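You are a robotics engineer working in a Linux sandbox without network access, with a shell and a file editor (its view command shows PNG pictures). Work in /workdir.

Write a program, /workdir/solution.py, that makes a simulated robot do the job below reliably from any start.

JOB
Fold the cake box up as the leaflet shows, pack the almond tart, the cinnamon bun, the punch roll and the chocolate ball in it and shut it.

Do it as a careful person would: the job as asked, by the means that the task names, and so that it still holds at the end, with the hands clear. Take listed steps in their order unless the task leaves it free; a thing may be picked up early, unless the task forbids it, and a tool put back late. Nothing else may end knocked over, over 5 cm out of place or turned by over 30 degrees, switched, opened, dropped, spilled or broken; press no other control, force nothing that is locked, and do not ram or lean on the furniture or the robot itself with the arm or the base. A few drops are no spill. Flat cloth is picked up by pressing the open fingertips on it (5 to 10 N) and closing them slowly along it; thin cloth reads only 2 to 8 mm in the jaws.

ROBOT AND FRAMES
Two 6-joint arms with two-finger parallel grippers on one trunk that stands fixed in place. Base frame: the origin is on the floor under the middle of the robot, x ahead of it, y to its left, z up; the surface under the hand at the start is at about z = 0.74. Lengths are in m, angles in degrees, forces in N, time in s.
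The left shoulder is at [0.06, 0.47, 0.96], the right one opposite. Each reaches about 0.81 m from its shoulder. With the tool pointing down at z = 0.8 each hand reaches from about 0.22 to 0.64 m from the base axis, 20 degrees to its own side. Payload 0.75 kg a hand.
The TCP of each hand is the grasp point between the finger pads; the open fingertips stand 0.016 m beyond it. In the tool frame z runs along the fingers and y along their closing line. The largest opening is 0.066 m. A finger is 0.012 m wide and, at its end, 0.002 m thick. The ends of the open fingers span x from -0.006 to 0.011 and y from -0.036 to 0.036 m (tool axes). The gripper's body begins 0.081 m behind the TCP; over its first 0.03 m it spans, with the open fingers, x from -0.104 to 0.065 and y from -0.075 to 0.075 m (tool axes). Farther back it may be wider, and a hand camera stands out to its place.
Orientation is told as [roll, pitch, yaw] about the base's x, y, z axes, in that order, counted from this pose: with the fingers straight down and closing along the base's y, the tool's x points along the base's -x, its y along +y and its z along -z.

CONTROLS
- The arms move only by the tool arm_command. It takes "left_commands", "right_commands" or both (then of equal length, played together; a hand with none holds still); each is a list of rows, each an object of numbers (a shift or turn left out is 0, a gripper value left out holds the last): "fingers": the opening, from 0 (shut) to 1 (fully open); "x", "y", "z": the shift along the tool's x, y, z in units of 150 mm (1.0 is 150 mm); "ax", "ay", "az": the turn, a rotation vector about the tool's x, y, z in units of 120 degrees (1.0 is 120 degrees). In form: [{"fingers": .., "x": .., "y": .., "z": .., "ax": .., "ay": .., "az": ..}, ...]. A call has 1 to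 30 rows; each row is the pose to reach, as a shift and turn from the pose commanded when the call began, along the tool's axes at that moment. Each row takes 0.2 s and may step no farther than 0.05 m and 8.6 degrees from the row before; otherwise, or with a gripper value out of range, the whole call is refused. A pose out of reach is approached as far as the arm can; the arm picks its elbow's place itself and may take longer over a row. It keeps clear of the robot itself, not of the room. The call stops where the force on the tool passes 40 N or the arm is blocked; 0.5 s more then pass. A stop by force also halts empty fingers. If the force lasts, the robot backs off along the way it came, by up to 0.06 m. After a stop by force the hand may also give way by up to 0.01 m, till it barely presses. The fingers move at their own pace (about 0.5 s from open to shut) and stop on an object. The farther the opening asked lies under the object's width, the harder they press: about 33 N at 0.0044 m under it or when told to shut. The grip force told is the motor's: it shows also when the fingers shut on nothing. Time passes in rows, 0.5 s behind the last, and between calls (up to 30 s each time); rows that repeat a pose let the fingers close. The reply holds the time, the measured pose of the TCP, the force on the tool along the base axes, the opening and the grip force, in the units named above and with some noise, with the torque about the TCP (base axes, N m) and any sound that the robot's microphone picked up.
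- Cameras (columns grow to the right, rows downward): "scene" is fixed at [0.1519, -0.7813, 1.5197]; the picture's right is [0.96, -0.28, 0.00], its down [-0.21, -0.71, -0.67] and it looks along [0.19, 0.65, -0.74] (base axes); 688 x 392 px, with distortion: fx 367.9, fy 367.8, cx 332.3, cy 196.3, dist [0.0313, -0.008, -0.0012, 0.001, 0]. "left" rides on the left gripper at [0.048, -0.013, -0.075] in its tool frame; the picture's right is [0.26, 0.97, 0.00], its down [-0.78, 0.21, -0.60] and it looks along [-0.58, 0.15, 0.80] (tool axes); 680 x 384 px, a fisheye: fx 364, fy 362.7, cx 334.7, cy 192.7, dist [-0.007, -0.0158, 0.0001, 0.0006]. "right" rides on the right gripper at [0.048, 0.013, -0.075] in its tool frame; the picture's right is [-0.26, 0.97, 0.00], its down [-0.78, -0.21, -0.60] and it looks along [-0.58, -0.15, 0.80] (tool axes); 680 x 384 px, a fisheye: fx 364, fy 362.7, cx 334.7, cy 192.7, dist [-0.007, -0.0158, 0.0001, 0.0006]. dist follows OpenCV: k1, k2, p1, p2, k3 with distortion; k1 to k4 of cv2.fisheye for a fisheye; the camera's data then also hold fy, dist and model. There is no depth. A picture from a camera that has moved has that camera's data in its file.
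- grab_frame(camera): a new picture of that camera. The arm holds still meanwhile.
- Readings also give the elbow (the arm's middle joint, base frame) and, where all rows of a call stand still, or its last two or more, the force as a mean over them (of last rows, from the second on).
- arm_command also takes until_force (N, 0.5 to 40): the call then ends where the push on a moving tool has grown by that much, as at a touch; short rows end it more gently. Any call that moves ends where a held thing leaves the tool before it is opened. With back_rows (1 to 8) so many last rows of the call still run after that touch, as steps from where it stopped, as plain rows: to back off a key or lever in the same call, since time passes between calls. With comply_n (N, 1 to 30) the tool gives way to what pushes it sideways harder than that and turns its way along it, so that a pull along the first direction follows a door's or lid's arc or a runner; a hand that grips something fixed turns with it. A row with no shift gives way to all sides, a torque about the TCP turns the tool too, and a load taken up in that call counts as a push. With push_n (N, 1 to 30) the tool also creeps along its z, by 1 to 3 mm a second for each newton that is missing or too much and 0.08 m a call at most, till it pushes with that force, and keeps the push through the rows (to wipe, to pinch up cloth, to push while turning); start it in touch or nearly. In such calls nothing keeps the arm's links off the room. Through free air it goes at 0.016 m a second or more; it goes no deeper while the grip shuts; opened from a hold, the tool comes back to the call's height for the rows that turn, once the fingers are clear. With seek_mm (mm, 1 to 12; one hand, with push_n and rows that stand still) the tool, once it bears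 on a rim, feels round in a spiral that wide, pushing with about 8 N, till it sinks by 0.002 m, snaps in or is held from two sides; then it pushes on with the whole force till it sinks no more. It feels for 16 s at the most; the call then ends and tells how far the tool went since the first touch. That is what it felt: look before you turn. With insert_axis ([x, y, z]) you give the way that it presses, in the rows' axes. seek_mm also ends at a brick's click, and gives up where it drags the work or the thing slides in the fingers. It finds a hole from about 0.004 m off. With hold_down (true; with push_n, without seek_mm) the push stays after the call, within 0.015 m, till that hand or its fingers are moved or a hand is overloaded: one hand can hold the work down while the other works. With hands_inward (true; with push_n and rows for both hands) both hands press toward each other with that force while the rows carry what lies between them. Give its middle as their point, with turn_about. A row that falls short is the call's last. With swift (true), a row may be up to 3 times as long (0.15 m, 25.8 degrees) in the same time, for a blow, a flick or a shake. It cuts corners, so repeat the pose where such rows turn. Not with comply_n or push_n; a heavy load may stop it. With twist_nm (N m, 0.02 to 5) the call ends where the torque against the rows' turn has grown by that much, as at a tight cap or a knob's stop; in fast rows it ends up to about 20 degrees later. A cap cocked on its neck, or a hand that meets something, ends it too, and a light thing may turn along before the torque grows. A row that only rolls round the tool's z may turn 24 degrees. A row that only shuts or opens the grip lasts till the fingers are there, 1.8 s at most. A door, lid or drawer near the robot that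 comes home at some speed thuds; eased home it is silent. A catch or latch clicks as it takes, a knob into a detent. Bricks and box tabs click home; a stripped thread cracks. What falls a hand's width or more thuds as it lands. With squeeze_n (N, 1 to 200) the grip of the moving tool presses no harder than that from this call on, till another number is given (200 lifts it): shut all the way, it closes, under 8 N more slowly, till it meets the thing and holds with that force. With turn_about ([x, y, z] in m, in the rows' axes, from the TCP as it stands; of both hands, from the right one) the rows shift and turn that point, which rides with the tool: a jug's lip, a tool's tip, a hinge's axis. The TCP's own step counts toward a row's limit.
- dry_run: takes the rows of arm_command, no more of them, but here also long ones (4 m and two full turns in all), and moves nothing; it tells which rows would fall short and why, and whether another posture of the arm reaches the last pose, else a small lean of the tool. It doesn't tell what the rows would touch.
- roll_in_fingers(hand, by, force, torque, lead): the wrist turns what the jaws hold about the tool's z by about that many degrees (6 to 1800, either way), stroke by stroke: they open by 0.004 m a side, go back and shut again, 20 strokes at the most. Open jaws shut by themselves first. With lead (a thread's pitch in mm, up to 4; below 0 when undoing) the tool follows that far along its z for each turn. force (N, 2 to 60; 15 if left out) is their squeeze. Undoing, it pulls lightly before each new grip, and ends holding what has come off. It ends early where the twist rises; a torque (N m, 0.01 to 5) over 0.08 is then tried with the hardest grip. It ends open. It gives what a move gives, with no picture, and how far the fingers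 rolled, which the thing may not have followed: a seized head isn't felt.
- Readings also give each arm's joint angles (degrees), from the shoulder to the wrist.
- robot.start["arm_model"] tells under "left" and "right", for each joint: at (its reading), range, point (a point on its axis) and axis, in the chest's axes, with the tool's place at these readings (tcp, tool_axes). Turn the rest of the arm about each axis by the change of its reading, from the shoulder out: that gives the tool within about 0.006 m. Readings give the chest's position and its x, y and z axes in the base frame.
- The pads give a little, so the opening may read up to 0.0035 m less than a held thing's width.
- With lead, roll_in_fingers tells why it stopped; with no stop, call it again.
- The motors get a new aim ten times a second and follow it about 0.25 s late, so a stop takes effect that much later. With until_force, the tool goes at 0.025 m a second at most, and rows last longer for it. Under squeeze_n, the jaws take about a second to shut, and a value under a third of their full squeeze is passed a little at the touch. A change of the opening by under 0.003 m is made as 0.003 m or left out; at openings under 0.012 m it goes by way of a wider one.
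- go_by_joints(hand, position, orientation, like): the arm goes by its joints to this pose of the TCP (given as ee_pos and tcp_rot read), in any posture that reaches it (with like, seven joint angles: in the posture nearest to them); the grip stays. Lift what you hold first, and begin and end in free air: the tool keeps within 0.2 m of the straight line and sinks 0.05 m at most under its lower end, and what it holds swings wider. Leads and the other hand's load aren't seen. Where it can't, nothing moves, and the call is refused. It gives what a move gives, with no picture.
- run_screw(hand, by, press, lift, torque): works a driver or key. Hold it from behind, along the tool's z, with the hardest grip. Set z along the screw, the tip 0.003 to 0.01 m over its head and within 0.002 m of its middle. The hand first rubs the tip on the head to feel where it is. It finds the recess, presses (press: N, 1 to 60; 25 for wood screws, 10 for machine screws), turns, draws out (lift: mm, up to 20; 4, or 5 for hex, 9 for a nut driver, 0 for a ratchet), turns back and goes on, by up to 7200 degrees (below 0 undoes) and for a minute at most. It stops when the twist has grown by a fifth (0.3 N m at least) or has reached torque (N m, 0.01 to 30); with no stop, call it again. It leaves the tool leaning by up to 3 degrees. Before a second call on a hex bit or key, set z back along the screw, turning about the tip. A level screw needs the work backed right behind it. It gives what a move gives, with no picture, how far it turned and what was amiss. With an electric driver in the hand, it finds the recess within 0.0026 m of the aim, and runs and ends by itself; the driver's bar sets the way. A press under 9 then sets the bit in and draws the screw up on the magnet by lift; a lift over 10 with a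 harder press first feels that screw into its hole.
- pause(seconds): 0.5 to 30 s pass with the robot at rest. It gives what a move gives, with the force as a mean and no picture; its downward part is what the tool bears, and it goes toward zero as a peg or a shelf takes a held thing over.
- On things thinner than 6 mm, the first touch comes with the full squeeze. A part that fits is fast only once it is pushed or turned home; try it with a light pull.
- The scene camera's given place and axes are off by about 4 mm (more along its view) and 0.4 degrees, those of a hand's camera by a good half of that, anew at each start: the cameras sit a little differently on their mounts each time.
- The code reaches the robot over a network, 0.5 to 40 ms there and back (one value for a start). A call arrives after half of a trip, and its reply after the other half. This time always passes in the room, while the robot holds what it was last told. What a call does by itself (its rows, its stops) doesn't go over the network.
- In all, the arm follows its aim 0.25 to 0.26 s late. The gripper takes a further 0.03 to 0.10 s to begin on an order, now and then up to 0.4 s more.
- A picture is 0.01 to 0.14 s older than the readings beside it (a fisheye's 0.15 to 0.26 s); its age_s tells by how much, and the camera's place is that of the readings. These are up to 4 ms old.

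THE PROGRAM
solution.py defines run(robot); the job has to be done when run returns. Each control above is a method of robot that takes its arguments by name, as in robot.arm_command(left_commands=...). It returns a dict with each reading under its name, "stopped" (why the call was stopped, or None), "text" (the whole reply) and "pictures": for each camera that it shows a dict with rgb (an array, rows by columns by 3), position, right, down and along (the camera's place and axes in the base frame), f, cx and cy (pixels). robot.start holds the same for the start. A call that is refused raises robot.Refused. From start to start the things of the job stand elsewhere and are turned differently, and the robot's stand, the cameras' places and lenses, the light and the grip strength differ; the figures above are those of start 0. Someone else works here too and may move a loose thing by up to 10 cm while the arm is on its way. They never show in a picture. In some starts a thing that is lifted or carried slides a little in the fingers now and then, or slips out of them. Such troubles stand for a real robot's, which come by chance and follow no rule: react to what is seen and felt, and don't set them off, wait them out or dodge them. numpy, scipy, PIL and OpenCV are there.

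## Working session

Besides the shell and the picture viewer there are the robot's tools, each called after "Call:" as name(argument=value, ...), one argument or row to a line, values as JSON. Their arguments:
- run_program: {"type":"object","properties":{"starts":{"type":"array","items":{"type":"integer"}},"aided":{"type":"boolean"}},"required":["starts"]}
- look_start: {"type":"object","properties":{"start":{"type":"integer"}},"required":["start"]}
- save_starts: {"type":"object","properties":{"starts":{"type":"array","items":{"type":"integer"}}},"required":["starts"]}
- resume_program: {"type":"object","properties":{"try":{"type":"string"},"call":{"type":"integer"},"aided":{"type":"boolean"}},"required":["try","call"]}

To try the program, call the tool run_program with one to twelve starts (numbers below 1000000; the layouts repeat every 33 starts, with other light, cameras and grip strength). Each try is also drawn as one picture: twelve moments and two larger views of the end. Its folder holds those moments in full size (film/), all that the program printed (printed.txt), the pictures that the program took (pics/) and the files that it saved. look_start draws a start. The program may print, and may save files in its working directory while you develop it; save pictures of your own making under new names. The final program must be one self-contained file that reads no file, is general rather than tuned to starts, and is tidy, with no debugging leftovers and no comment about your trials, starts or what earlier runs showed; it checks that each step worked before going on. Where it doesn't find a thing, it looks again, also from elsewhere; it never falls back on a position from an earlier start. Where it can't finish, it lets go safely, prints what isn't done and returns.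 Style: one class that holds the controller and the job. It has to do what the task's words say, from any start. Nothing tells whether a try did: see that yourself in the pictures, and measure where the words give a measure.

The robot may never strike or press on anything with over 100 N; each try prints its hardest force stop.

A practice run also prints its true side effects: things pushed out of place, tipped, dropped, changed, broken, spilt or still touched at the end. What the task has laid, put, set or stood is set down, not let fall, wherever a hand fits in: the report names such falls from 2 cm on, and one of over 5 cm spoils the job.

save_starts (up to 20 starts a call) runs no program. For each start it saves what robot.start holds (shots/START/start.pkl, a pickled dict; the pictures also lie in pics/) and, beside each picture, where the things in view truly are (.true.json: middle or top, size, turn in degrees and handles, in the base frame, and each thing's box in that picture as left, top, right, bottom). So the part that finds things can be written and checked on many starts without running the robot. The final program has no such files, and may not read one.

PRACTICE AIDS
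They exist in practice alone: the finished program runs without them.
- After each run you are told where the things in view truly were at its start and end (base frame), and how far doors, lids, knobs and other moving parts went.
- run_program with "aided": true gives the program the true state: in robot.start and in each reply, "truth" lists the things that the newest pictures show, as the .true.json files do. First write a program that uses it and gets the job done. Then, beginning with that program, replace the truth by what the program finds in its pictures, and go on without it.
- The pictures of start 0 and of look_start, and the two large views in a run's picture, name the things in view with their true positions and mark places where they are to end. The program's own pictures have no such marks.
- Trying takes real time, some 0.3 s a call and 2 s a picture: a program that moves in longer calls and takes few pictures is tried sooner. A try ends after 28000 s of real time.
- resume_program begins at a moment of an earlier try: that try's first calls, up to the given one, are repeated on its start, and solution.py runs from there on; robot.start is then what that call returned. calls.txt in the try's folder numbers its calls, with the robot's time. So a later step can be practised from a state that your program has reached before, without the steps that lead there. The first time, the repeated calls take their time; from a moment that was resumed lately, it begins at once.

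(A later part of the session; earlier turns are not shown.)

```bash
cd /workdir && sed -n 1,420p job.py
```

```text
from core import *

# For each flap that is lifted off the table: the creases it turns by, its width, and where along it to work.
FLAPS = {'side+': (['side+'], 52.1, 0), 'side-': (['side-'], 52.1, 0), 'inner': (['top', 'inner'], 53.0, 0),
         'wing+': (['wing+'], 44.0, -15), 'wing-': (['wing-'], 44.0, 15), 'flap': (['flap'], 45.4, 0)}
DEPTH = 15.0  # of a pinch over a panel's edge
# For each pastry: length, width, height and its place in the box.
PASTRIES = {'almond tart': (59, 44, 24, (33, -33)), 'cinnamon bun': (54, 53, 26, (-29, 29)),
            'punch roll': (68, 25, 25, (37, 37)), 'chocolate ball': (39, 38, 32, (-38, -38))}
SQUEEZE = 3.2
# Where (x, y, yaw) the box is worked on, so that the arms reach each part of it well.
STATIONS = {'sides': (388, -200, 180), 'ears': (360, -200, 180), 'front': (340, -135, 180), 'lid': (390, -130, 180),
            'far wing': (395, -55, 160), 'packing': (360, 10, 180)}
# Views of the blank that calibrate a hand: where along it to look, the tool's yaw and tilt, and its height.
CALIBRATION = {'right': ((60, 0, (0, 10), 200), (-60, -50, (15, 0), 130), (-60, 50, (-15, -10), 110),
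                         (40, 100, (0, -20), 150), (120, -95, (0, 0), 120), (0, 0, (10, 25), 120)),
               'left': ((-100, -60, (0, 0), 200), (-140, 0, (-20, 0), 130), (-150, -130, (-10, -15), 120),
                        (-150, 50, (-25, 10), 140), (-160, -90, (0, 15), 110), (-130, -20, (-35, -10), 120))}


def family(name):
    """A panel and all that hang on it."""
    return [name] + [m for n in NAMES if PANELS[n][0] == name for m in family(n)]


def settled(angle):
    """Where a crease springs back to from a fold by this angle."""
    return max(0.0, 0.57 * (angle - 11))


def arc(start, end, step):
    return np.linspace(start, end, int(abs(end - start) / step) + 2)[1:]


class Job(Core):
    # ---- the box's frame

    def at(self, point):
        R, t = panel_frames(self.x)['floor']
        return t - EZ + R @ np.array(point, float)

    def along(self, direction):
        return turn(EZ, self.x[BOX + 2]) @ np.array(direction, float)

    def angle(self, *creases):
        return sum(self.x[CREASE[name]] for name in creases)

    def grip(self, hand):
        return self.reading[hand + '_gripper_force']

    # ---- looking at the box

    def locate(self, shot, shift=5.0, yaw=2.0, guesses=({},), doubt=4.0):
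        """Finds the box in a picture, starting from each guess of some creases' angles."""
        find_edges = self.box_edges(shot)
        self.loosen(shift, yaw)
        x, P, fits = self.x, self.P, []
        for guess in guesses:
            self.x, self.P = x.copy(), P.copy()
            for name, angle in guess.items():
                self.expect(name, angle, doubt)
            prior = self.P.copy()
            free = [BOX, BOX + 1, BOX + 2] + [CREASE[name] for name in guess]
            if len(guesses) > 1:
                self.fit(shot, find_edges, 5, free)
            fits.append((self.merit, self.x, prior))
        self.scores = [float(f[0]) for f in fits]  # DEV
        _, best, self.P = max(fits, key=lambda fit: fit[0])
        self.x = np.r_[x[:BOX], best[BOX:SHOT], x[SHOT:]]
        share = self.fit(shot, find_edges)
        self.seen(shot, share, guesses[0])  # DEV
        if share < 0.7:
            self.x, self.P = x, P
        return share >= 0.7

    def overlook(self, hand, target, R, height):
        """Takes the hand to where its camera has a place in view, leaning it as far as is needed to reach there."""
        shoulder = SHOULDER[hand]
        for lean in range(0, 50, 3):
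            axes = turn(unit(np.cross(target - shoulder, EZ)), lean) @ R
            p = np.r_[target[:2], TABLE] + axes @ [0.3, 0, -1] * height / -axes[2, 2]
            p[0] = max(p[0], 240)
            if np.linalg.norm(p - HAND * axes[:, 2] - shoulder) < 580:
                with suppress(Stopped):
                    if abs(self.joints_for(hand, p, axes)[5]) < 170:
                        self.hover(hand, p, axes, height)
                        return True
                break
        return False

    def vantages(self, hand, target, R):
        """Takes the hand to one place after another from which its camera sees the target."""
        for height, spin in ((170, 0), (170, 90), (170, -90), (220, 40), (220, -40), (170, 180), (200, 135), (200, -135)):
            if self.overlook(hand, target, turn(EZ, spin) @ R, height):
                yield

    def seek(self, shot, reach, spin, guesses=({},), doubt=4.0):
        """Finds the box in a picture even if it lies far from where it is thought to be."""
        x = self.x.copy()
        self.x[BOX:BOX + 3], share = self.spot_box(shot, reach, x[BOX + 2] + np.arange(-spin, spin + 1, 3))
        self.log('seek', share, self.x[BOX:BOX + 3])  # DEV
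        if share > 0.15 and self.locate(shot, 10, 3, guesses, doubt):
            return True
        self.x = x
        return False

    def inspect(self, target, R, shift=5.0, yaw=2.0, guesses=({},), doubt=4.0, hand='right'):
        """Finds the box in a picture of a place on it, or failing that from elsewhere."""
        for k, _ in enumerate(self.vantages(hand, target, R)):
            shot = self.photo(hand)
            if self.locate(shot, shift * (1 + k), yaw * (1 + k), guesses, doubt) or k and self.seek(shot, 130, 42, guesses, doubt):
                return
        raise Trouble('the box is not found')

    def find_blank(self):
        """Finds the flat blank with the scene camera, or failing that with the right hand's."""
        self.x[BOX:BOX + 3] = 420, -80, 180
        for attempt, camera in enumerate(('scene', 'scene', 'right', 'right', 'right')):
            if attempt == 1:
                self.park('left')
                self.park('right')
            if camera == 'right':
                self.overlook(camera, np.array([400, 200 * attempt - 800, TABLE]), DOWN, 300)
            if self.seek(self.photo(camera), 360, 180):
                return
        raise Trouble('the blank is not found')

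    def calibrate(self, hand):
        """Learns where a hand and its camera truly are from pictures of its fingers and the blank."""
        shots = []
        for spot, yaw, tilt, height in CALIBRATION[hand] * 2:
            if len(shots) < 5 and self.overlook(hand, self.at([0, spot, 0]), turn([*tilt, 0]) @ turn(EZ, yaw) @ DOWN, height):
                shot = self.photo(hand)
                if len(shots) < 2:
                    self.fit_fingers(shot)
                if self.locate(shot, 0, 0) or self.seek(shot, 130, 42):
                    shots.append(shot)
        if len(shots) < 4:
            raise Trouble(f'the {hand} camera does not see the blank')

    # ---- simple moves

    def leaned(self, hand, p, R):
        """The pose, with the tool leaning toward the shoulder as far as is needed to reach it."""
        shoulder = SHOULDER[hand]
        for lean in range(0, 50, 3):
            axes = turn(unit(np.cross(p - shoulder, EZ)), lean) @ R
            if np.linalg.norm(p - HAND * axes[:, 2] - shoulder) < 588:
                return p, axes
        raise Trouble('a place is out of reach')

    def hover(self, hand, p, R, height=110.0):
        """Rises clear of the box and goes over a place."""
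        p0, R0 = self.tool(hand, self.goal[hand])
        if p0[2] < TABLE + 105 or self.gap[hand] < 66:
            above = self.leaned(hand, np.r_[p0[:2], max(p0[2], TABLE + 110)], R0)
            self.move(hand, [(*above, None), (*above, 66)], speed=40)
        q = self.joints_for(hand, *self.leaned(hand, np.r_[p[:2], TABLE + height], R))
        if abs(q - self.goal[hand]).max() > 0.5:
            self.jump(hand, q)

    def park(self, hand):
        """Takes a hand out of the other one's way."""
        q = solve(hand, np.array([300, -400 * SIDE[hand], 1000.0]), DOWN)
        p0, R0 = self.tool(hand, self.goal[hand])
        if p0[2] < TABLE + 150:
            self.move(hand, [(*self.leaned(hand, np.r_[p0[:2], TABLE + 160], R0), None)])
        if abs(q - self.goal[hand]).max() > 0.5:
            self.jump(hand, q)

    def upright(self, hand, p, across):
        """Axes of a tool that points down and closes along a direction, with the wrist turned least."""
        choices = [np.c_[np.cross(s * across, -EZ), s * across, -EZ] for s in (1, -1)]
        joints = [self.joints_for(hand, p, R) for R in choices]
        if joints[0] is None:
            raise Trouble('a place is out of reach')
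        return choices[int(abs(joints[1][5]) < abs(joints[0][5]))]

    def stands_at(self, station):
        off = STATIONS[station] - self.x[BOX:BOX + 3]
        return np.linalg.norm(off[:2]) < 10 and abs(wrap(off[2])) < 4

    def drag(self, place):
        """Slides the flat blank to (x, y) with the right hand's open fingertips pressed on its floor."""
        hand = 'right'
        self.survey()
        for _ in range(5):
            way = np.r_[place - self.x[BOX:BOX + 2], 0]
            if np.linalg.norm(way) < 14:
                return
            R = self.upright(hand, self.at([0, 0, 30]), self.along(EY))
            p = self.at([0, 0, 3.4]) - R @ TIP
            self.hover(hand, p, R)
            with suppress(Stopped):
                self.move(hand, [(p + 22 * EZ, R, 66), (p + 5 * EZ, R, 66)])
                self.move(hand, [(p, R, 66)], speed=3, press=16, wait=1)
                start = self.tool(hand)[0]
                self.move(hand, [(p + way + 4 * unit(way), R, 66)], speed=10, press=16, wait=1)
                self.x[BOX:BOX + 2] += (self.tool(hand)[0] - start)[:2]
                self.note('dragged')  # DEV
            p, R = self.tool(hand)
            self.move(hand, [(p + 6 * EZ, R, 66)], speed=4)
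            self.survey(shift=8, yaw=3)
        raise Trouble('the blank does not slide to its place')

    # ---- folding flaps that lie flat

    def crease(self, name):
        """The point on the table under a flap's crease where it is worked, and the way out over the flap."""
        creases, _, offset = FLAPS[name]
        parent, _, axis, _ = PANELS[creases[0]]
        R, t = panel_frames(self.x)[parent]
        point = np.mean([PANELS[c][1] for c in creases], 0) + offset * np.array(axis)
        return np.r_[(t + R @ [*point, 0])[:2], TABLE], unit(np.cross(EZ, R @ [*axis, 0]))

    def straddle(self, hand, origin, out, outer=False):
        """Poses with the fingers closing along `out`: the inner (or outer) fingertip at (u, z), rolled inward."""
        R0 = self.upright(hand, origin + 60 * EZ, out)
        side = np.sign(R0[:, 1] @ out) * (1 if outer else -1)

        def pose(u, z, roll, span, opening=None):
            rolled = turn(np.cross(out, EZ), roll) @ R0
            tip = origin + u * out + z * EZ
            return tip - rolled @ (TIP + [0, side * span / 2, 0]), rolled, span if opening is None else opening
        return pose

    def stance(self, name):
        """Poses with one fingertip `inset` behind a flap's crease and the other beyond the flap."""
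        pose = self.straddle('right', *self.crease(name))
        return lambda inset, z, *rest: pose(-inset, z + 3.4, *rest)

    def softness(self, hand):
        """How far a newton lifts the tool."""
        q = self.goal[hand]
        return chain(hand, q + servo_error(hand, q, 1)[0] - servo_error(hand, q)[0])[0][2] - chain(hand, q)[0][2]

    def bear_down(self, hand, pose, force):
        """Comes down onto a pose and presses there until the arm reads this force."""
        self.move(hand, [pose], speed=3, press=0.8 * force, wait=1)
        for _ in range(3):
            missing = force - self.reading[hand + '_contact_force'][2]
            if abs(missing) < 2.5:
                break
            self.move(hand, [pose], press=min(self.press[hand] + 1.2 * missing, 55), steady=True, wait=1)

    def push(self, hand, pose, force, tolerance=1.5):
        """Goes to a pose against a springy load of about this force, pressing more or less until it is there."""
        self.move(hand, [pose], speed=6, spin=4, jaws=4, press=force, wait=1)
        for _ in range(3):
            high = self.tool(hand)[0][2] - pose[0][2]
            if abs(high) < tolerance or self.press[hand] > force + 12:
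                return
            self.move(hand, [pose], press=self.press[hand] + np.clip(high / self.softness(hand), -5, 5), steady=True, wait=1)

    def set_tips(self, pose, inset, span, force, drop):
        """Sets the inner fingertip on the card and the outer one `drop` lower; returns the roll for that."""
        asked = 0.7 * drop
        roll = -np.degrees(asked / span)
        self.move('right', [pose(inset, 25, roll, span), pose(inset, 4, roll, span)])
        self.trim('right')
        self.bear_down('right', pose(inset, 0, roll, span), force)
        for _ in range(3):
            tilt = self.tool('right')[1][2, 1] * np.sign(pose(inset, 0, -10, span)[1][2, 1])
            missing = drop - tilt * self.opening('right')
            if missing < 0.25 or asked > drop + 0.6:
                break
            asked += missing + 0.1
            roll = -np.degrees(asked / span)
            self.pressed(pose(inset, 0, roll, span), wait=1)
        return roll

    def pressed(self, pose, force=None, **options):
        """Moves the right hand on while it presses, easing or adding to the press toward a force."""
        missing = 0 if force is None else np.clip(force - self.reading['right_contact_force'][2], -14, 3)
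        self.move('right', [pose], press=self.press['right'] + missing, steady=True, **options)

    def take_off(self, hand, opening):
        """Eases the press, opens the fingers about the lower one and draws them away along their length."""
        for _ in range(3):
            p, R = self.tool(hand)
            p = p + 3 * EZ + R[:, 1] * np.clip(R[2, 1] / 0.4, -1, 1) * max(opening - self.opening(hand), 0) / 2
            with suppress(Stopped):
                away = self.leaned(hand, p + 25 * EZ - 50 * R[:, 2], R)
                return self.move(hand, [(p, R, opening), (p, R, opening), (*away, opening)])
        raise Trouble('a hand is stuck')

    def straighten(self, hand):
        """Opens the fingers and turns the hand upright, both about the lower fingertip, and then lifts it."""
        for _ in range(3):
            p, R = self.tool(hand)
            low = -np.clip(R[2, 1] / 0.15, -1, 1)
            tip = p + R @ (TIP + [0, low * self.opening(hand) / 2, 0]) + 4 * EZ
            upright = turn(0.8 * np.degrees(np.cross(R[:, 2], -EZ))) @ R
            poses = [(tip + rise * EZ - axes @ (TIP + [0, low * 33, 0]), axes, 66)
                     for rise, axes in ((0, R), (0, R), (3, upright), (60, upright))]
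            with suppress(Stopped):
                return self.move(hand, poses[:3] + [(*self.leaned(hand, *poses[3][:2]), 66)])
        raise Trouble('a hand is stuck')

    def follow_tips(self, name):
        """Takes the crease to lie just beyond the inner fingertip, which drags the blank a little."""
        p, R = self.tool('right')
        crease, out = self.crease(name)
        tip = min((p + R @ (TIP + [0, s * self.opening('right') / 2, 0]) - crease) @ out for s in (1, -1))
        self.x[BOX:BOX + 2] += np.clip(tip + 6, -8, 8) * out[:2]

    def roll_up(self, pose, inset, span, squeeze):
        """Rolls the hand about its inner fingertip, so that the outer one lifts the edge that it bears on."""
        for roll, force in ((14, 24), (26, 23), (36, 22), (45, 22)):
            if roll > 20 and self.grip('right') < 5:
                squeeze -= 3.1
            self.pressed(pose(inset, 0, roll, span - roll / 15, squeeze), force, spin=4)
            self.note('rolled', name=self.doing)  # DEV

    def roll_back(self, pose, inset):
        self.pressed(pose(inset, 0, 44, self.opening('right') + 5), 12, jaws=8)
        self.pressed(pose(inset, 0, 40, 66), jaws=7)
        self.pressed(pose(inset, 0, 12, 66), 10)

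    def prise(self, name, attempt):
        """Lifts a flat flap: its edge is squeezed toward a fingertip behind the crease, and the hand rolls."""
        width, inset = FLAPS[name][1], 7.5
        self.hover('right', *self.stance(name)(inset, 0, 0, 55)[:2], 70)
        self.locate(self.photo('right'), 1, 0.3)
        pose = self.stance(name)
        roll = self.set_tips(pose, inset, width + inset + 4, 27, (1.6, 2.0, 1.2)[attempt % 3])
        self.note('down', name=name)  # DEV
        span, squeeze = width + inset - 1.5, width + inset - 3.5
        for _ in range(3):
            self.pressed(pose(inset, 0, roll, span, squeeze), wait=1)
            self.note('squeeze', name=name)  # DEV
            if self.grip('right') > 6:
                break
            squeeze -= 3.1
        self.roll_up(pose, inset, span, squeeze)
        self.roll_back(pose, inset)

    def lever(self, name):
        """Folds a flap whose edge stands off the table: closes on it as far as it gives way, then rolls."""
        creases, width, _ = FLAPS[name]
        pose, inset, angle = self.stance(name), 5 + 4 * len(creases), self.angle(*creases)
        self.hover('right', *pose(inset, 0, 0, 55)[:2])
        span = width * np.cos(np.radians(angle)) + inset
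        self.set_tips(pose, inset, min(66, span + 6), 24, 0)
        self.note('down', name=name)  # DEV
        span += 1
        while span > 0.66 * width + inset and self.grip('right') < 5:
            span -= 3.2
            self.pressed(pose(inset, 0, 0, span + 0.5, span), wait=1)
            self.note('closed', name=name)  # DEV
        if self.grip('right') >= 5:
            self.roll_up(pose, inset, self.opening('right'), span)
            return self.roll_back(pose, inset)
        self.pressed(pose(inset, 0, 0, inset + 3), jaws=3.5, wait=1)
        self.note('slid', name=name)  # DEV
        # The lid's flap is folded no farther than it has to be, since its spring holds the lid shut.
        for roll, force in ((16, 22), (3, 19)) if name == 'flap' else ((22, 22), (45, 19), (3, 19)):
            self.pressed(pose(inset, 0, roll, inset + 3 - roll / 15), force)
            self.note('rolled', name=name)  # DEV
        self.pressed(pose(inset, 0, 0, 45), jaws=10)

    def lift_flap(self, name):
        creases, width, _ = FLAPS[name]
        self.doing = name  # DEV
        angles, failed = [self.angle(*creases)], 0
        for _ in range(10):
            guesses = [{crease: angle / len(creases) for crease in creases} for angle in angles]
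            self.inspect(*self.stance(name)(7, 0, 0, 55)[:2], guesses=guesses, doubt=6 / len(creases))
            angle, angles = self.angle(*creases), range(0, 73, 12)
            if angle > (43 if name == 'flap' else 52):
                return
            with suppress(Stopped):
                if angle < 9:
                    failed += 1
                    self.prise(name, failed - 1)
                else:
                    self.lever(name)
            self.follow_tips(name)
            self.straighten('right')
        raise Trouble(f'the {name} does not come up')

    # ---- folding flaps that stand

    def held(self, hand, name, spot, toward, end, offset=0.0, signs=(1, -1)):
        """Poses of a hand that pinches a panel at a spot, with its fingers along `toward`.

        Their share runs from 0, the box as it is, to 1, with the entries of the state that `end` gives as (from, to).
        """
        x, z = self.x.copy(), np.r_[toward, 0.0]

        def grasp(sign):
            def pose(share, back=0.0, opening=0.0, lift=0.0, lag=0.0):
                for i, (first, last) in end.items():
                    x[i] = first + share * (last - first)
                R, t = panel_frames(x)[name]
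                # With lag the hand turns back about the outer fingertip, and opens to leave the edge room.
                axes = R @ turn([*PANELS[name][2], 0], -lag) @ np.c_[np.cross(sign * EZ, z), sign * EZ, z]
                gap = lag and 4 + 23 * np.sin(np.radians(lag))
                tip = t + R @ (np.r_[spot, -1 if lag else offset] - back * z) + lift * EZ
                return tip - axes @ (TIP - [0, sign * gap / 2, 0]), axes, opening + gap
            return pose

        def twist(pose):
            joints = [self.joints_for(hand, *pose(share)[:2]) for share in np.linspace(0, 1, 8)]
            return np.inf if any(q is None for q in joints) else abs(np.unwrap([q[5] for q in joints], period=360)).max()
        best = min(map(grasp, signs), key=twist)
        if twist(best) > 172:
            raise Trouble('a place is out of reach')
        return best

    def pinch(self, hand, pose, gap):
        self.hover(hand, *pose(0, 60)[:2])
        self.move(hand, [pose(0, 40, gap), pose(0, 0, gap)])
        self.trim(hand, 1.5, 2)
        self.move(hand, [pose(0)], wait=2, squeeze_n=200)
        self.note('pinched', hand)  # DEV
        if not 0.35 < self.opening(hand) < 9:
            raise Stopped('the fingers have not got the card')

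    def bend(self, name, spot, toward, start, most, gap, deepest=None, tilt=0.0):
```

```bash
cd /workdir && sed -n 420,760p job.py
```

```text
    def bend(self, name, spot, toward, start, most, gap, deepest=None, tilt=0.0):
        """Pinches a standing panel and turns it past upright, so that it springs back to about upright.

        Where the table stops the hand, the outer fingertip alone presses the panel on to `deepest`.
        A tilt presses the box's far edge on the table, which keeps the box from turning along.
        Returns whether the fingers had the panel.
        """
        turned = self.held('right', name, spot, toward, {CREASE[name]: (start, most)})
        corner, tilted, press, done = self.at([*PANELS[name][1], 0]), turn(self.along(EX), tilt), 0 if tilt else 3, False

        def pose(angle, **options):
            p, R, opening = turned((angle - start) / (most - start), **options)
            return corner + tilted @ (p - corner) + 0.5 * abs(tilt) * EZ, tilted @ R, opening
        with suppress(Stopped):
            self.pinch('right', turned, gap)
            self.move('right', [pose(angle) for angle in [start, *arc(start, most, 6.2)]], spin=7, press=press)
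            self.note('bent')  # DEV
            if deepest:
                slack = [pose(most + 4, lag=12), pose(most + 14, lag=35), pose(deepest - 7, lag=deepest - 108)]
                self.move('right', slack[:1], press=12, jaws=3.1)
                self.note('slack')  # DEV
                self.move('right', slack[1:], speed=6, spin=5, press=12, jaws=3.1)
                self.note('lagged')  # DEV
                self.push('right', pose(deepest, lag=deepest - 100), 12)
                self.note(f'flat {self.press["right"]:.0f}')  # DEV
                self.move('right', slack[::-1], speed=6, spin=5, press=10, jaws=3.1)
                self.move('right', [pose(most - 3)], press=press, wait=1)
                self.note('again')  # DEV
            rest = settled(deepest or most)
            self.move('right', [*map(pose, arc(most - 3, rest, 6.2)), turned((rest - start) / (most - start))], spin=7, press=press)
            done = True
        self.take_off('right', 24)
        return done

    def fold_wall(self, name, deepest=160, least=82):
        """Folds a side, a wing or the lid's flap up from flat."""
        _, point, axis, _ = PANELS[name]
        out = np.array([-axis[1], axis[0]])
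        spot = point + FLAPS[name][2] * np.array(axis) + (FLAPS[name][1] - DEPTH) * out
        self.lift_flap(name)
        for attempt in range(4):
            self.bend(name, spot, -out, max(self.angle(name), 77), 135, 44, deepest + 3 * attempt)
            guesses = [{name: angle, **dict.fromkeys(family(name)[1:], ears)} for angle, ears in ((87, -25), (72, 0))]
            self.inspect(*self.stance(name)(7, 0, 0, 55)[:2], guesses=guesses, doubt=8)
            if self.angle(name) > least:
                return
        raise Trouble(f'the {name} does not stay up')

    def fold_ear(self, name):
        """Turns an ear or heel of a standing side inward."""
        sx, sy = np.sign(PANELS[name][1])
        angles, bent = (-35, -10), False
        for _ in range(5):
            p = self.at([75 * sx, 90 * sy, 0])
            R = self.upright('right', p + 100 * EZ, self.along([0.8 * sy, 0.6 * sx, 0]))
            self.inspect(p, R, 8, 4, [{name: angle} for angle in angles], 10)
            if bent and self.angle(name) > 66:
                return
            start = max(self.angle(name), -15)
            bent = self.bend(name, (119.5 * sx, 120 * sy), (-sx, 0), start, 162, 50, tilt=3 * sy)
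            angles = (80, 60, 35) if bent else (80, 55, 25, -10, -35)
        raise Trouble(f'the {name} does not stay in')

    def carry(self, station, name='side-'):
        """Takes the box to a station: the right hand by a standing side, or the left by the locked front."""
        hand = 'left' if name == 'front' else 'right'
        for _ in range(4):
            if self.stands_at(station):
                return
            origin, place = self.x[BOX:BOX + 3].copy(), np.array(STATIONS[station], float)
            place[2] = origin[2] + wrap(place[2] - origin[2])
            end = {BOX + i: (origin[i], place[i]) for i in range(3)}
            if name == 'front':
                self.park('right')
                pose = self.held(hand, name, (0, -124), (0, 1), end, offset=2.3)
            else:
                s, stands = np.sign(PANELS[name][1][0]), np.clip(self.angle(name), 82, 89)
                pose = self.held(hand, name, (119 * s, 0), (-s, 0), {**end, CREASE[name]: (stands, stands)})
            with suppress(Stopped):
                self.pinch(hand, pose, 30)
                self.move(hand, [pose(share, lift=3) for share in np.linspace(0, 1, 4)] + [pose(1)], speed=15, spin=4, wait=1)
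                self.x[BOX:BOX + 3] = place
                self.note('carried', hand)  # DEV
            self.take_off(hand, 24)
            self.park('left')
            self.survey()
        raise Trouble('the box does not come to its place')

    def survey(self, middle=70, **options):
        p = self.at([0, middle, 0])
        self.inspect(p, self.upright('right', p + 100 * EZ, self.along(EY)), **options)

    # ---- the front wall

    def hold_floor(self, hand, lean):
        """Presses the box's floor with one hand, which leans to its own side to leave room for the other."""
        s = SIDE[hand]
        R = turn(self.along(EX), -s * lean) @ np.c_[self.along(-s * EY), self.along(-s * EX), -EZ]
        p = self.at([0, 22 * s, 5]) - R @ TIP
        self.hover(hand, p, R, 130)
        self.move(hand, [(p + 20 * EZ, R, 66), (p + 5 * EZ, R, 66)])
        self.bear_down(hand, (p, R, 66), 20)

    def raise_front(self):
        """Lifts the front wall by the inner wall, which leaves both of them standing off the table."""
        fold = self.angle('top', 'inner')
        end = {CREASE['front']: (self.angle('front'), 80), CREASE['top']: (fold / 2, 6), CREASE['inner']: (fold / 2, 6)}
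        pose = self.held('left', 'inner', (0, -176), (0, 1), end)
        self.pinch('left', pose, 36)
        self.move('left', [pose(share) for share in arc(0, 1, 0.1)], wait=1)
        self.note('raised', 'left')  # DEV
        self.move('left', [pose(share) for share in arc(1, 0.5, 0.1)])

    def roll_front(self):
        """One fingertip rolls the inner wall over the ears and down, while the other backs the front wall."""
        origin, out, x = self.at([0, -87.1, 0]), self.along(-EY), self.x.copy()
        straddle = self.straddle('left', origin, out)

        def pose(front, fold, depth, back=0.0, shut=False):
            x[[CREASE['front'], CREASE['top'], CREASE['inner']]] = front, fold / 2, fold / 2
            R, t = panel_frames(x)['inner']
            tip = t + R @ [0, -143.9 - depth, -1 - back] - origin
            lean = min(48, 180 - front - fold / 2)
            slope, wall = np.radians([lean, front])
            span = ((tip[2] - 1) * np.cos(wall) - tip @ out * np.sin(wall) + 2.5) / np.sin(wall + slope)
            span = max(span, 36) if front < 70 else span
            return straddle(tip @ out, tip[2], -lean, span, 0 if shut else span)
        start, clicks = (self.angle('front'), self.angle('top', 'inner'), 21), self.clicks
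        self.hover('left', *pose(*start, 25)[:2], 130)
        self.move('left', [pose(*start, 25)])
        for step in (start, (60, 60, 22), (80, 66, 23), (88, 76, 24), (89, 100, 26), (89, 125, 28), (89, 150, 28), (89, 165, 23), (90, 178, 17)):
            step = max(step[0], start[0]), max(step[1], start[1]), step[2]
            self.push('left', pose(*step), 0 if step[1] > 160 or step[1] < 70 else 3)
            self.note(f'sleeve {step[1]:.0f} press {self.press["left"]:.0f}', 'left')  # DEV
        self.move('left', [pose(90, 180, 15, shut=True)], wait=2, squeeze_n=18)
        self.note('shut', 'left')  # DEV
        for depth, force in ((17, 12), (19, 20), (21, 26), (23, 30), (25, 34)):
            if self.clicks < clicks + 2:
                self.move('left', [pose(90, 180, depth, shut=True)], wait=1, press=force)
                self.note('down', 'left')  # DEV

    def fold_front(self):
        """Stands the front wall up and locks the inner wall, while the right hand holds the box down."""
        self.hold_floor('right', 35)
        for _ in range(7):
            rolls = self.angle('front') > 22
            with suppress(Stopped):
                self.roll_front() if rolls else self.raise_front()
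            self.take_off('left', 30)
            self.note('off', 'left')  # DEV
            states = ((90, 180), (75, 150), (60, 120), (45, 95), (36, 60), (36, 42)) if rolls else ((36, 42), (20, 42), (2, 50))
            guesses = [{'front': front, 'top': fold / 2, 'inner': fold / 2} for front, fold in states]
            self.inspect(self.at([0, -110, 0]), self.upright('left', self.at([0, -110, 100]), self.along(EY)),
                         guesses=guesses, doubt=5, hand='left')
            if self.angle('front') > 84 and self.angle('top', 'inner') > 165:
                break
        else:
            raise Trouble('the front wall does not lock')
        for name in ('front', 'top', 'inner', 'ear+', 'ear-', 'side+', 'side-'):
            self.expect(name, 89.5, 0.5)
        self.take_off('right', 66)
        self.park('left')
        self.survey()

    # ---- the lid

    def raise_lid(self):
        """Lifts the lid by a wing until the back wall is upright, and lets it sink back to where it stays."""
        for _ in range(4):
            with suppress(Stopped):
                self.hold_floor('left', 28)
                self.note('held', 'left')  # DEV
                pose = self.held('right', 'wing-', (-109, 232), unit([1, -1]), {CREASE['back']: (self.angle('back'), 92)}, signs=(-1,))
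                self.pinch('right', pose, 30)
                self.move('right', [pose(share) for share in arc(0, 1, 0.07)], wait=1)
                self.note('raised')  # DEV
                self.move('right', [pose(share) for share in arc(1, 0.5, 0.07)], wait=1)
                self.note('lowered')  # DEV
            self.take_off('right', 30)
            self.take_off('left', 66)
            self.park('left')
            self.survey(guesses=[{'back': back, 'lid': -1} for back in (20, 32, 10, 0)])
            if self.angle('back') > 10:
                return
        raise Trouble('the back wall does not come up')

    def lid_point(self, wall, lid, flap, name, y):
        """Where (Y, Z) in the box's frame the outer face of the lid or its flap lies at these angles."""
        x = np.zeros(SIZE)
        x[[CREASE['back'], CREASE['lid'], CREASE['flap']]] = wall, lid, flap
        R, t = panel_frames(x)[name]
        return (t + R @ [0, y, -1])[1:] - [0, TABLE]

    def lower_lid(self):
        """One right fingertip gets under the lid's end, pushes the lid over and holds it down by its middle."""
        straddle = self.straddle('right', self.at([0, 0, 0]), self.along(EY), outer=True)

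        def push(wall, lid, reach=21, lean=0, span=66):
            if wall + lid >= 90:
                return straddle(*self.lid_point(wall, lid, 0, 'lid', 307 - reach), -lean, span)
            lean = np.clip(0.7 * (70 - wall - lid), 0, 35)
            return straddle(*(self.lid_point(wall, lid, 0, 'lid', 307) - (reach + lean / 4) * turn(EZ, lean)[1::-1, 0]), -lean, span)
        wall, lid = self.angle('back'), self.angle('lid')
        p, R, _ = push(wall, lid)
        p = p + 12 * unit(self.along(EY) - R[:, 2] * (R[:, 2] @ self.along(EY)))
        self.hover('right', p - 90 * R[:, 2], R, p[2] - TABLE + 90)
        self.move('right', [(p, R, 66)])
        self.note('forked')  # DEV
        self.move('right', [push(angle, lid) for angle in arc(wall, 90, 6)], speed=15, wait=1)
        self.note('upright')  # DEV
        # The other finger passes over the flap's edge before the hand slides back along the lid.
        self.move('right', [push(90, angle, 20, angle) for angle in arc(max(lid, 0), 45, 5)], speed=12, wait=1)
        self.note('45')  # DEV
        self.move('right', [push(90, 45 + 21 * share, 20 + 64 * share, 45, 66 - 50 * share ** 2)
                            for share in arc(0, 1, 0.1)], speed=10, jaws=8, wait=1)
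        self.note('66')  # DEV

    def tuck_lid(self):
        """The left hand forks the lid's end and tucks the flap in, while the right one backs the box."""
        flap, origin, back = self.angle('flap'), self.at([0, 0, 0]), self.along(EY)
        fork, stop = self.straddle('left', origin, back, outer=True), self.straddle('right', origin, back)

        def press(lid, reach, lean, span=66):
            return fork(*self.lid_point(88, lid, 0, 'lid', 307 - reach), lean, span)

        def tuck(lid, fold, reach, touch):
            tip = self.lid_point(88, lid, fold, 'lid', 307 - reach)
            across = tip - self.lid_point(88, lid, fold, 'flap', 307 + touch)
            return fork(*tip, np.degrees(np.arctan2(across[1], across[0])), np.linalg.norm(across))
        p, R, _ = press(64, 20, 12)
        self.hover('left', p - 30 * back, R, 180)
        self.move('left', [(p + 10 * EZ, R, 66), press(71, 20, 12)], speed=12, wait=1)
        self.note('taken', 'left')  # DEV
        p, R = self.tool('right')
        self.move('right', [(p + 15 * EZ, R, 16), stop(105, 75, -45, 16), stop(105, 38, -45, 16)])
        self.move('right', [stop(89, 38, -45, 16)], speed=6, wait=1)
        self.trim('right', 1.5, 2)
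        self.note('backed')  # DEV
        for share in arc(0, 1, 0.26):
            self.move('left', [tuck(72, flap + share * (102 - flap), 20 + 15 * share, 34 - 11 * share)], speed=4, spin=4, jaws=3.1, wait=1)
            self.note('tucking', 'left')  # DEV
        self.trim('left')
        self.note('tucked', 'left')  # DEV
        self.move('left', [tuck(79, 100, 35, 22)], speed=3, wait=1)
        self.note('entered', 'left')  # DEV
        self.move('left', [press(81, 33, 14)], speed=4, spin=4, jaws=7, wait=1)
        self.note('freed', 'left')  # DEV
        for lid, force in ((87, 2), (91, 4)):
            self.move('left', [press(lid, 31, 5)], speed=5, spin=4, press=force, wait=1)
            self.note(f'home {lid}', 'left')  # DEV

    def shut_lid(self):
        for _ in range(4):
            with suppress(Stopped):
                self.lower_lid()
                self.tuck_lid()
            self.take_off('left', 66)
            self.park('left')
            self.take_off('right', self.gap['right'])
            self.note('off')  # DEV
            self.call('pause', seconds=5)
            states = ((90, 90, 90), (88, 75, 80), (70, 55, 55), (50, 45, 55), (35, 25, 55), (20, 0, 55))
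            self.survey(0, guesses=[dict(zip(('back', 'lid', 'flap'), state)) for state in states], doubt=6)
            if self.angle('back') > 80 and self.angle('back', 'lid') > 174:
                return
        raise Trouble('the lid does not stay shut')

    # ---- the pastries

    def scan(self, x, yaw):
        """Sweeps the table with the hand cameras for the missing pastries and for free room."""
        scores = {name: 0.55 for name in PASTRIES if name not in self.places}
        for y in (330, 190, 50, -80, -220):
            hand, other = HANDS[::1 if y > 0 else -1]
            if y < 0 and min(scores.values(), default=1) > 0.7:
                break
            self.park(other)
            if self.overlook(hand, np.array([x, y, TABLE]), turn(EZ, yaw * SIDE[hand]) @ DOWN, 260):
                shot = self.photo(hand)
                self.bare = np.maximum(self.bare, self.colours(shot, MAP_CORNER, MAP_SHAPE, MAP_STEP, 0)['bare'])
                for name in scores:
                    place, score = self.spot_pastry(shot, name, np.array([460, y]), 265)
                    if score > scores[name]:
                        scores[name], self.places[name] = score, place
        self.log('scan', {n[:5]: (round(v, 2), self.places.get(n)) for n, v in scores.items()})  # DEV

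    def look_at(self, name):
        """Looks closely at where a pastry was last seen; returns the hand that has found it there, if any."""
        for _ in range(3):
            target = np.r_[self.places[name][:2], TABLE]
            far = {hand: np.linalg.norm((target - SHOULDER[hand])[:2]) for hand in HANDS}
            hand, other = HANDS[::1 if far['left'] < max(680, far['right']) else -1]
            self.park(other)
            for _ in self.vantages(hand, target, turn(EZ, (90 if target[0] < 300 else 30) * SIDE[hand]) @ DOWN):
                shot = self.photo(hand)
                place, score = self.spot_pastry(shot, name, target, 30)
                self.seen_pastry(shot, name, place, score)  # DEV
                if score > 0.55 and abs(place[:2] - target[:2]).max() < 22:
                    self.places[name] = place
                    return hand
                place, score = self.spot_pastry(shot, name, target, 140)
                if score > 0.65:
                    self.places[name] = place
                    break
            else:
                return None
        return None

    def find(self, name):
        """Finds a pastry, searching the table if it is not where it was; returns the hand that is best placed for it."""
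        for sweep in (None, (400, 90), (480, 40), (320, 110)):
            if sweep:
                self.places.pop(name, None)
                self.scan(*sweep)
            hand = name in self.places and self.look_at(name)
            if hand:
                return hand
        raise Trouble(f'the {name} is not found')

    def room(self, point, but):
        """How far a point lies from the box's walls, once they stand, and from all pastries but one."""
        gaps = [np.linalg.norm(point[:2] - place[:2]) - PASTRIES[name][0] / 2 for name, place in self.places.items() if name != but]
        if self.angle('front') > 45:
            gaps.append(abs(abs(self.in_box(point)).max() - 83) - 8)
        return min(gaps, default=200)

    def in_box(self, point):
        return (point[:2] - self.x[BOX:BOX + 2]) @ turn(EZ, self.x[BOX + 2])[:2, :2]

    def off_side(self, point, margin=0.0):
        """How far a point lies outside the part of the table where pastries wait, clear of the work and in easy reach."""
        card = self.in_box(point) - EDGE_PLACE[:, :2] if self.angle('front') < 45 else np.array([[200.0, 0]])
        misses = [175 - point[1], 265 - point[0], np.linalg.norm(point[:2] - SHOULDER['left'][:2]) - 590,
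                  50 - np.linalg.norm(card, axis=1).min()]
        return np.maximum(np.array(misses) + margin, 0).sum()

    def grasps(self, hand, name):
        """The ways to grip a pastry across its width, as (cost, TCP, axes, opening), the best first."""
        length, width, height = PASTRIES[name][:3]
        centre, is_round, found = np.r_[self.places[name][:2], TABLE + height / 2], length < width + 5, []
        outward = np.cross(unit(np.r_[(centre - SHOULDER[hand])[:2], 0]), EZ)
```

```bash
cd /workdir && sed -n 760,960p job.py; cat dev.py; cat solution.py
```

```text
        outward = np.cross(unit(np.r_[(centre - SHOULDER[hand])[:2], 0]), EZ)
        for spin in range(0, 360, 20) if is_round else (55, 70, 90, 110, 125, 235, 250, 270, 290, 305):
            across = turn(EZ, self.places[name][2] + spin) @ EX
            for lean in range(0, 46, 3):
                R = turn(EY if centre[0] < 270 else outward, lean) @ np.c_[np.cross(across, -EZ), across, -EZ]
                slant = abs(R[2, 1])
                gap = min(66, width + np.clip(30 - 55 * slant, 10, 22))
                depth = (height / 2 - 4 + 3 * slant - gap / 2 * slant) / -R[2, 2]
                p = centre - R @ (TIP - depth * EZ)
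                if self.reaches(hand, p, R):
                    room = min(self.room(centre + s * (gap / 2 + 9) * across, name) for s in (1, -1))
                    cost = 80 * slant + 0.5 * lean + 4 * max(20 - room, 0) + (0 if is_round else abs(spin % 180 - 90)) \
                        + 0.05 * abs(self.joints_for(hand, p, R)[5]) + 100 * (R[2, 0] > 0.6)
                    found.append((cost, p, R, gap))
                    break
        return sorted(found, key=lambda grasp: grasp[0])

    def take(self, hand, name, p, R, gap):
        """Makes sure that a pastry is still there, and closes the fingers gently on it."""
        self.hover(hand, p + 90 * R[:, 2] / R[2, 2], R)
        self.move(hand, [(p + 45 * R[:, 2] / R[2, 2], R, gap)])
        shot = self.photo(hand)
        place, score = self.spot_pastry(shot, name, self.places[name], 30)
        self.seen_pastry(shot, name, place, score)  # DEV
        if score < 0.35 or np.linalg.norm((place - self.places[name])[:2]) > 12:
            return False
        self.move(hand, [(p - 6 * R[:, 2], R, gap), (p, R, gap)], wait=1)
        self.trim(hand, 2, 1)
        for wait in (9, 2, 2, 2):
            before = self.opening(hand)
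            self.move(hand, [(p, R, 0)], steady=True, wait=wait, squeeze_n=SQUEEZE)
            self.note('gripped', hand)  # DEV
            if wait < 9 and before - self.opening(hand) < 1:
                break
        return self.holds(hand, name)

    def transfer(self, hand, name, grasp, way, spot):
        """Carries a pastry along (TCP, axes) poses and sets it down at the last, which puts it at `spot`."""
        try:
            if self.take(hand, name, *grasp):
                for poses, speed, place in ((way[:1], 25, self.places[name]), (way[1:-1], 25, spot), (way[-1:], 5, spot)):
                    self.move(hand, [(*pose, 0) for pose in poses], speed=speed, wait=1, again=0)
                    self.note('carrying', hand)  # DEV
                    if not self.holds(hand, name):
                        break
                    self.places[name][:2] = place[:2]
        except Stopped:
            here, R = self.tool(hand)
            self.places[name][:2] = here[:2]
            if self.holds(hand, name) and here[2] > way[-1][0][2] + 8:
                with suppress(Stopped):
                    self.move(hand, [(np.r_[here[:2], way[-1][0][2]], R, 0)], speed=8, wait=1)
        p, R = self.tool(hand, self.goal[hand])
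        gap = min(66, max(self.opening(hand), PASTRIES[name][1]) + 8)
        self.move(hand, [(p, R, gap)], steady=True, wait=2)
        self.move(hand, [(p - 30 * R[:, 2], R, gap), (*self.leaned(hand, p - 30 * R[:, 2] + 60 * EZ, R), gap)], squeeze_n=200)

    def holds(self, hand, name):
        return abs(self.opening(hand) - PASTRIES[name][1] + 2) < 12 and self.grip(hand) > 0.3 * SQUEEZE

    def set_aside(self, hand, name, attempt):
        """Moves a pastry to free room among the waiting ones, or as near to there as this hand gets."""
        centre = self.places[name][:2].copy()
        free = cv2.erode(filled(self.bare, 2), np.ones((7, 7)), borderValue=0) > 0.5
        spots = [spot for spot in MAP_CORNER + MAP_STEP * np.argwhere(free) if self.room(spot, name) > 58]
        spots.sort(key=lambda spot: 10 * self.off_side(spot, 25) + np.linalg.norm(spot - centre))
        grasps = self.grasps(hand, name)
        for _, p, R, gap in grasps[attempt:] + grasps[:attempt]:
            for spot in spots:
                end = p + np.r_[spot - centre, 1]
                if self.reaches(hand, end, R):
                    self.log('aside', name, hand, centre, spot, R[2], gap)  # DEV
                    way = [(p + 40 * EZ, R), (end + 40 * EZ, R), (end + 8 * EZ, R), (end, R)]
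                    return self.transfer(hand, name, (p, R, gap), way, spot)
        raise Trouble(f'the {name} is out of reach')

    def stow(self, name):
        """Sets a pastry into its corner of the box, with the fingers closing along the diagonal."""
        corner = np.array([*PASTRIES[name][3], 0])
        centre, spot, plans = np.r_[self.places[name][:2], TABLE], self.at(corner), []
        for cost, p, R, gap in self.grasps('left', name):
            for across in (self.along(corner), self.along(-corner)):
                spin = wrap(np.degrees(np.arctan2(across[1], across[0]) - np.arctan2(R[1, 1], R[0, 1])))
                end, axes = spot + turn(EZ, spin) @ (p - centre) + 3 * EZ, turn(EZ, spin) @ R
                first, last = self.joints_for('left', p, R), self.joints_for('left', end + 62 * EZ, axes)
                if last is not None and abs(last[5]) < 165 and abs(last[5] - first[5]) < 170:
                    plans.append((cost + 0.1 * abs(spin), p, R, gap, end, axes))
        if not plans:
            raise Trouble('the box is out of reach')
        _, p, R, gap, end, axes = min(plans, key=lambda plan: plan[0])
        # The pastry stays low until it nears the box's wall.
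        middle = self.at([0, 0, 0])
        near = p + max(0, 1 - 170 / np.linalg.norm((p - middle)[:2])) * np.r_[(middle - p)[:2], 0]
        way = [(p + 40 * EZ, R), (near + 40 * EZ, R), (near + 66 * EZ, R), (near + 66 * EZ, R), (end + 63 * EZ, axes),
               (end + 8 * EZ, axes), (end, axes)]
        self.transfer('left', name, (p, R, gap), way, spot)

    def clear_away(self, name):
        """Brings a pastry to where it waits for the box."""
        for attempt in range(6):
            hand = self.find(name)
            if not self.off_side(self.places[name]):
                return
            self.set_aside(hand, name, attempt // 2)
        raise Trouble(f'the {name} stays in the way')

    def pack(self, name):
        for attempt in range(7):
            if abs(self.in_box(self.places[name])).max() > 80:
                self.park('right')
                self.inspect(self.at([0, -20, 0]), turn(EZ, -30) @ DOWN, hand='left')
            hand = self.find(name)
            place = self.in_box(self.places[name])
            if np.linalg.norm(place - PASTRIES[name][3]) < 20:
                return
            if abs(place).max() > 80 and self.off_side(self.places[name], -25):
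                self.set_aside(hand, name, attempt // 2)
            else:
                self.stow(name)
        raise Trouble(f'the {name} does not get into the box')

    # ---- the job

    def prepare(self):
        self.find_blank()
        for hand, other in (HANDS[::-1], HANDS):
            self.park(other)
            self.calibrate(hand)
        self.scan(400, 90)
        for name in PASTRIES:
            self.clear_away(name)
        self.park('left')
        x, y, yaw = STATIONS['sides']
        self.drag(np.array([x - 0.6 * max(wrap(self.x[BOX + 2] - yaw), 0), np.clip(self.x[BOX + 1], y - 50, y)]))

    def fold_sides(self):
        self.fold_wall('side-')
        self.carry('sides')
        self.fold_wall('side+')

    def fold_front_ears(self):
        self.carry('ears')
        self.fold_ear('ear+')
        self.fold_ear('ear-')

    def fold_front_walls(self):
        self.lift_flap('inner')
        self.carry('front')
        self.fold_front()

    def fold_back_ears(self):
        self.fold_ear('heel+')
        self.fold_ear('heel-')

    def fold_lid_flaps(self):
        self.carry('lid')
        self.lift_flap('flap')
        self.fold_wall('wing+', 166)
        self.carry('far wing')
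        self.fold_wall('wing-', 166)

    def fold_back_wall(self):
        self.carry('front', 'front')
        self.raise_lid()

    def pack_pastries(self):
        self.carry('packing', 'front')
        for name in PASTRIES:
            self.pack(name)

    def shut_box(self):
        self.park('left')
        self.survey()
        self.shut_lid()

    def steps(self):
        return [self.prepare, self.fold_sides, self.fold_front_ears, self.fold_front_walls, self.fold_back_ears,
                self.fold_lid_flaps, self.fold_back_wall, self.pack_pastries, self.shut_box]

    def withdraw(self):
        """Lets go of whatever the hands touch and takes them away."""
        for hand in HANDS:
            with suppress(Trouble):
                if self.tool(hand)[0][2] < TABLE + 150:
                    self.take_off(hand, 66)
            with suppress(Trouble):
                self.park(hand)

    def run(self):
        steps = self.steps()
        try:
            while steps:
                steps[0]()
                steps.pop(0)
        except Trouble as trouble:
            print(f'Stopped because {trouble}. Not done:', ', '.join(step.__name__.replace('_', ' ') for step in steps))
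        self.withdraw()
from job import *
import pickle,os,glob,time
np.set_printoptions(precision=1,suppress=True,linewidth=220)
TN={'front':'front wall','top':'wall top','inner':'inner wall','back':'back wall','lid':'lid','flap':'lid flap','side+':'right side','side-':'left side','ear+':'right front ear','ear-':'left front ear','heel+':'right back ear','heel-':'left back ear','wing+':'right lid wing','wing-':'left lid wing'}
import builtins
def print(*a,**k):
    with open('log.txt','a') as f: builtins.print(*a,**k,file=f)
say=builtins.print
class Dev(Job):
    def log(s,*a): print(f'[{s.calls}]',*a)
    def T(s): return {t['name']:t for t in getattr(s,'reply',s.reading).get('truth',[])}
    def true_angles(s):
        T=s.T();return {k:T['cake box '+v]['now'] for k,v in TN.items() if 'cake box '+v in T}
    def true_x(s):
        T=s.T();x=s.x.copy()
        for k,v in s.true_angles().items(): x[CREASE[k]]=v
        F=panel_frames(np.r_[np.zeros(BOX+3),x[BOX+3:]]);a=[];b=[]
        PV={'side+':(83.5,0),'side-':(-83.5,0),'front':(0,-87.1),'back':(0,87.1),'lid':(0,139.3),'top':(0,-139.2),'flap':(0,307)}
        for k,v in PV.items():
            t=T.get('cake box '+TN[k])
            if k in('lid','flap') and 'cake box back wall' not in T and abs(x[CREASE['flap']])>5: continue
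            if t: R,o=F[k];a.append((R@[*v,0]+o)[:2]);b.append(1000*np.array(t['pivot'][:2]))
        if 'cake box' in T: a.append([0,0]);b.append(1000*np.array(T['cake box']['centre'][:2]))
        if len(a)<2: return x
        a=np.array(a)@[1,1j];b=np.array(b)@[1,1j]
        r=((b-b.mean())*np.conj(a-a.mean())).sum();r/=abs(r);o=b.mean()-r*a.mean()
        x[BOX:BOX+3]=[o.real,o.imag,x[BOX+2]+wrap(np.degrees(np.angle(r))-x[BOX+2])];return x
    def watch(s,tag=''):
        s.photo('scene');s.note('watch '+tag)
    def true_places(s):
        if not hasattr(s,'places'): s.places={}
        for n,t in s.T().items():
            if n in PASTRIES: s.places[n]=np.array([t['centre'][0]*1000,t['centre'][1]*1000,t['yaw']])
    def track(s): s.x=s.true_x()
    def note(s,tag,hand='right',name=None):
        x=s.true_x();p,Rt=s.tool(hand);op=s.opening(hand);r=s.reading;a=s.true_angles();F=np.array(r[hand+'_contact_force'])
        tips=[p+Rt@(TIP+[0,k*op/2,0]) for k in (1,-1)];extra=[l for l in r['text'].split('\n') if not l.startswith(('left','right','chest','time','stop'))]
        if name in FLAPS:
            cr=FLAPS[name][0];parent,_,ax,_=PANELS[cr[0]];R,t=panel_frames(x)[parent];c=t+R@[*np.mean([PANELS[k][1] for k in cr],0),0];u=unit(np.cross(EZ,R@[*ax,0.]))
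            tips=sorted([(round(float((v-c)@u),1),round(float(v[2]-TABLE),1)) for v in tips])
            print(f'[{s.calls}] {name} {tag}: in {tips[0]} out {tips[1]} op {op:.1f} g {s.grip(hand)} F {F@u:.0f},{F[2]:.0f} |',*[a.get(n) for n in (['front']+cr if name=='inner' else cr)],*extra)
        else:
            R,t=panel_frames(x)['floor'];b=s.T().get('cake box',{})
            print(f'[{s.calls}] {tag}: tips',*[(v-t)@R+EZ for v in tips],f'op {op:.1f} g {s.grip(hand)} F',np.round(F@R),'| box',x[BOX:BOX+3],b.get('tilt',''),' '.join(f'{k} {v:.0f}' for k,v in a.items() if (k in name if name else abs(v)>2 and k not in getattr(s,'quiet',()))),*extra)
    def seen(s,shot,share,creases=()):
        x=s.true_x();a=s.true_angles()
        print(f'[{s.calls}] see {shot["name"]} {share:.2f} box',s.x[BOX:BOX+3],'err',(s.x-x)[BOX:BOX+3],{k:(round(s.angle(k)),round(a.get(k,-99))) for k in CREASE if k in creases or abs(s.angle(k)-a.get(k,s.angle(k)))>3},s.scores if len(getattr(s,'scores',[]))>1 else '')
        s.draw(shot)
    def seen_pastry(s,shot,name,place,score):
        t=s.T().get(name);print(f'[{s.calls}] pastry {name} {shot["name"]} {score:.2f}',place,'err',place-np.r_[1000*np.array(t['centre'][:2]),t['yaw']] if t else '', t.get('tilt','') if t else '')
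    def play(s,first=0,last=99):
        t0=time.time();done=[]
        try:
            for step in s.steps()[first:last]:
                print('==',step.__name__);step();s.save(step.__name__);done.append(f'{s.calls}')
        except Trouble as e: print('TROUBLE',e);say('TROUBLE in',step.__name__,e,'call',s.calls)
        say('checkpoints',*done,'real',int(time.time()-t0))
        s.withdraw()
    def draw(s,shot,tag=''):
        im=(255*(shot['rgb'][...,::-1]/255.)**0.8).astype(np.uint8);im=cv2.resize(im,None,fx=2,fy=2,interpolation=cv2.INTER_CUBIC)
        here,n,off,found=s.debug
        for u,v,o,f in zip(here,n,off,found):
            cv2.circle(im,tuple(np.int32(u*2+.5)),3,(0,200,0) if f and abs(o)<1.5 else (0,0,255) if f else (255,0,0),-1)
        cv2.putText(im,str(s.calls),(5,40),0,1.4,(0,255,0),3)
        cv2.imwrite(f'fit_{s.calls:04d}{tag}.jpg',im)
    def photo(s,name):
        shot=super().photo(name);pickle.dump((shot,s.x.copy(),s.P.copy(),s.true_x(),s.T()),open(f'shot_{s.calls:04d}.pkl','wb'));return shot
    def save(s,tag=''):
        d={k:v for k,v in s.__dict__.items() if k not in('robot',)};pickle.dump(d,open(f'state_{s.calls}.pkl','wb'));print('checkpoint',tag,s.calls,'t',s.reading['time'])
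    def load(s,run,call):
        d=pickle.load(open(glob.glob(f'/workdir/runs/{run:03d}_*/state_{call}.pkl')[0],'rb'));s.__dict__.update(d)
        if len(s.x)==58:
            s.x=np.insert(s.x,52,0.);s.x[SHOT:]=0;P=np.zeros((59,59));P[:52,:52]=s.P[:52,:52];P[52,52]=1e-4;P[53:,53:]=np.eye(6);s.P=P
import sys;sys.path.insert(0,'/workdir')
from dev import *
def run(robot):
    Dev(robot).play()
```

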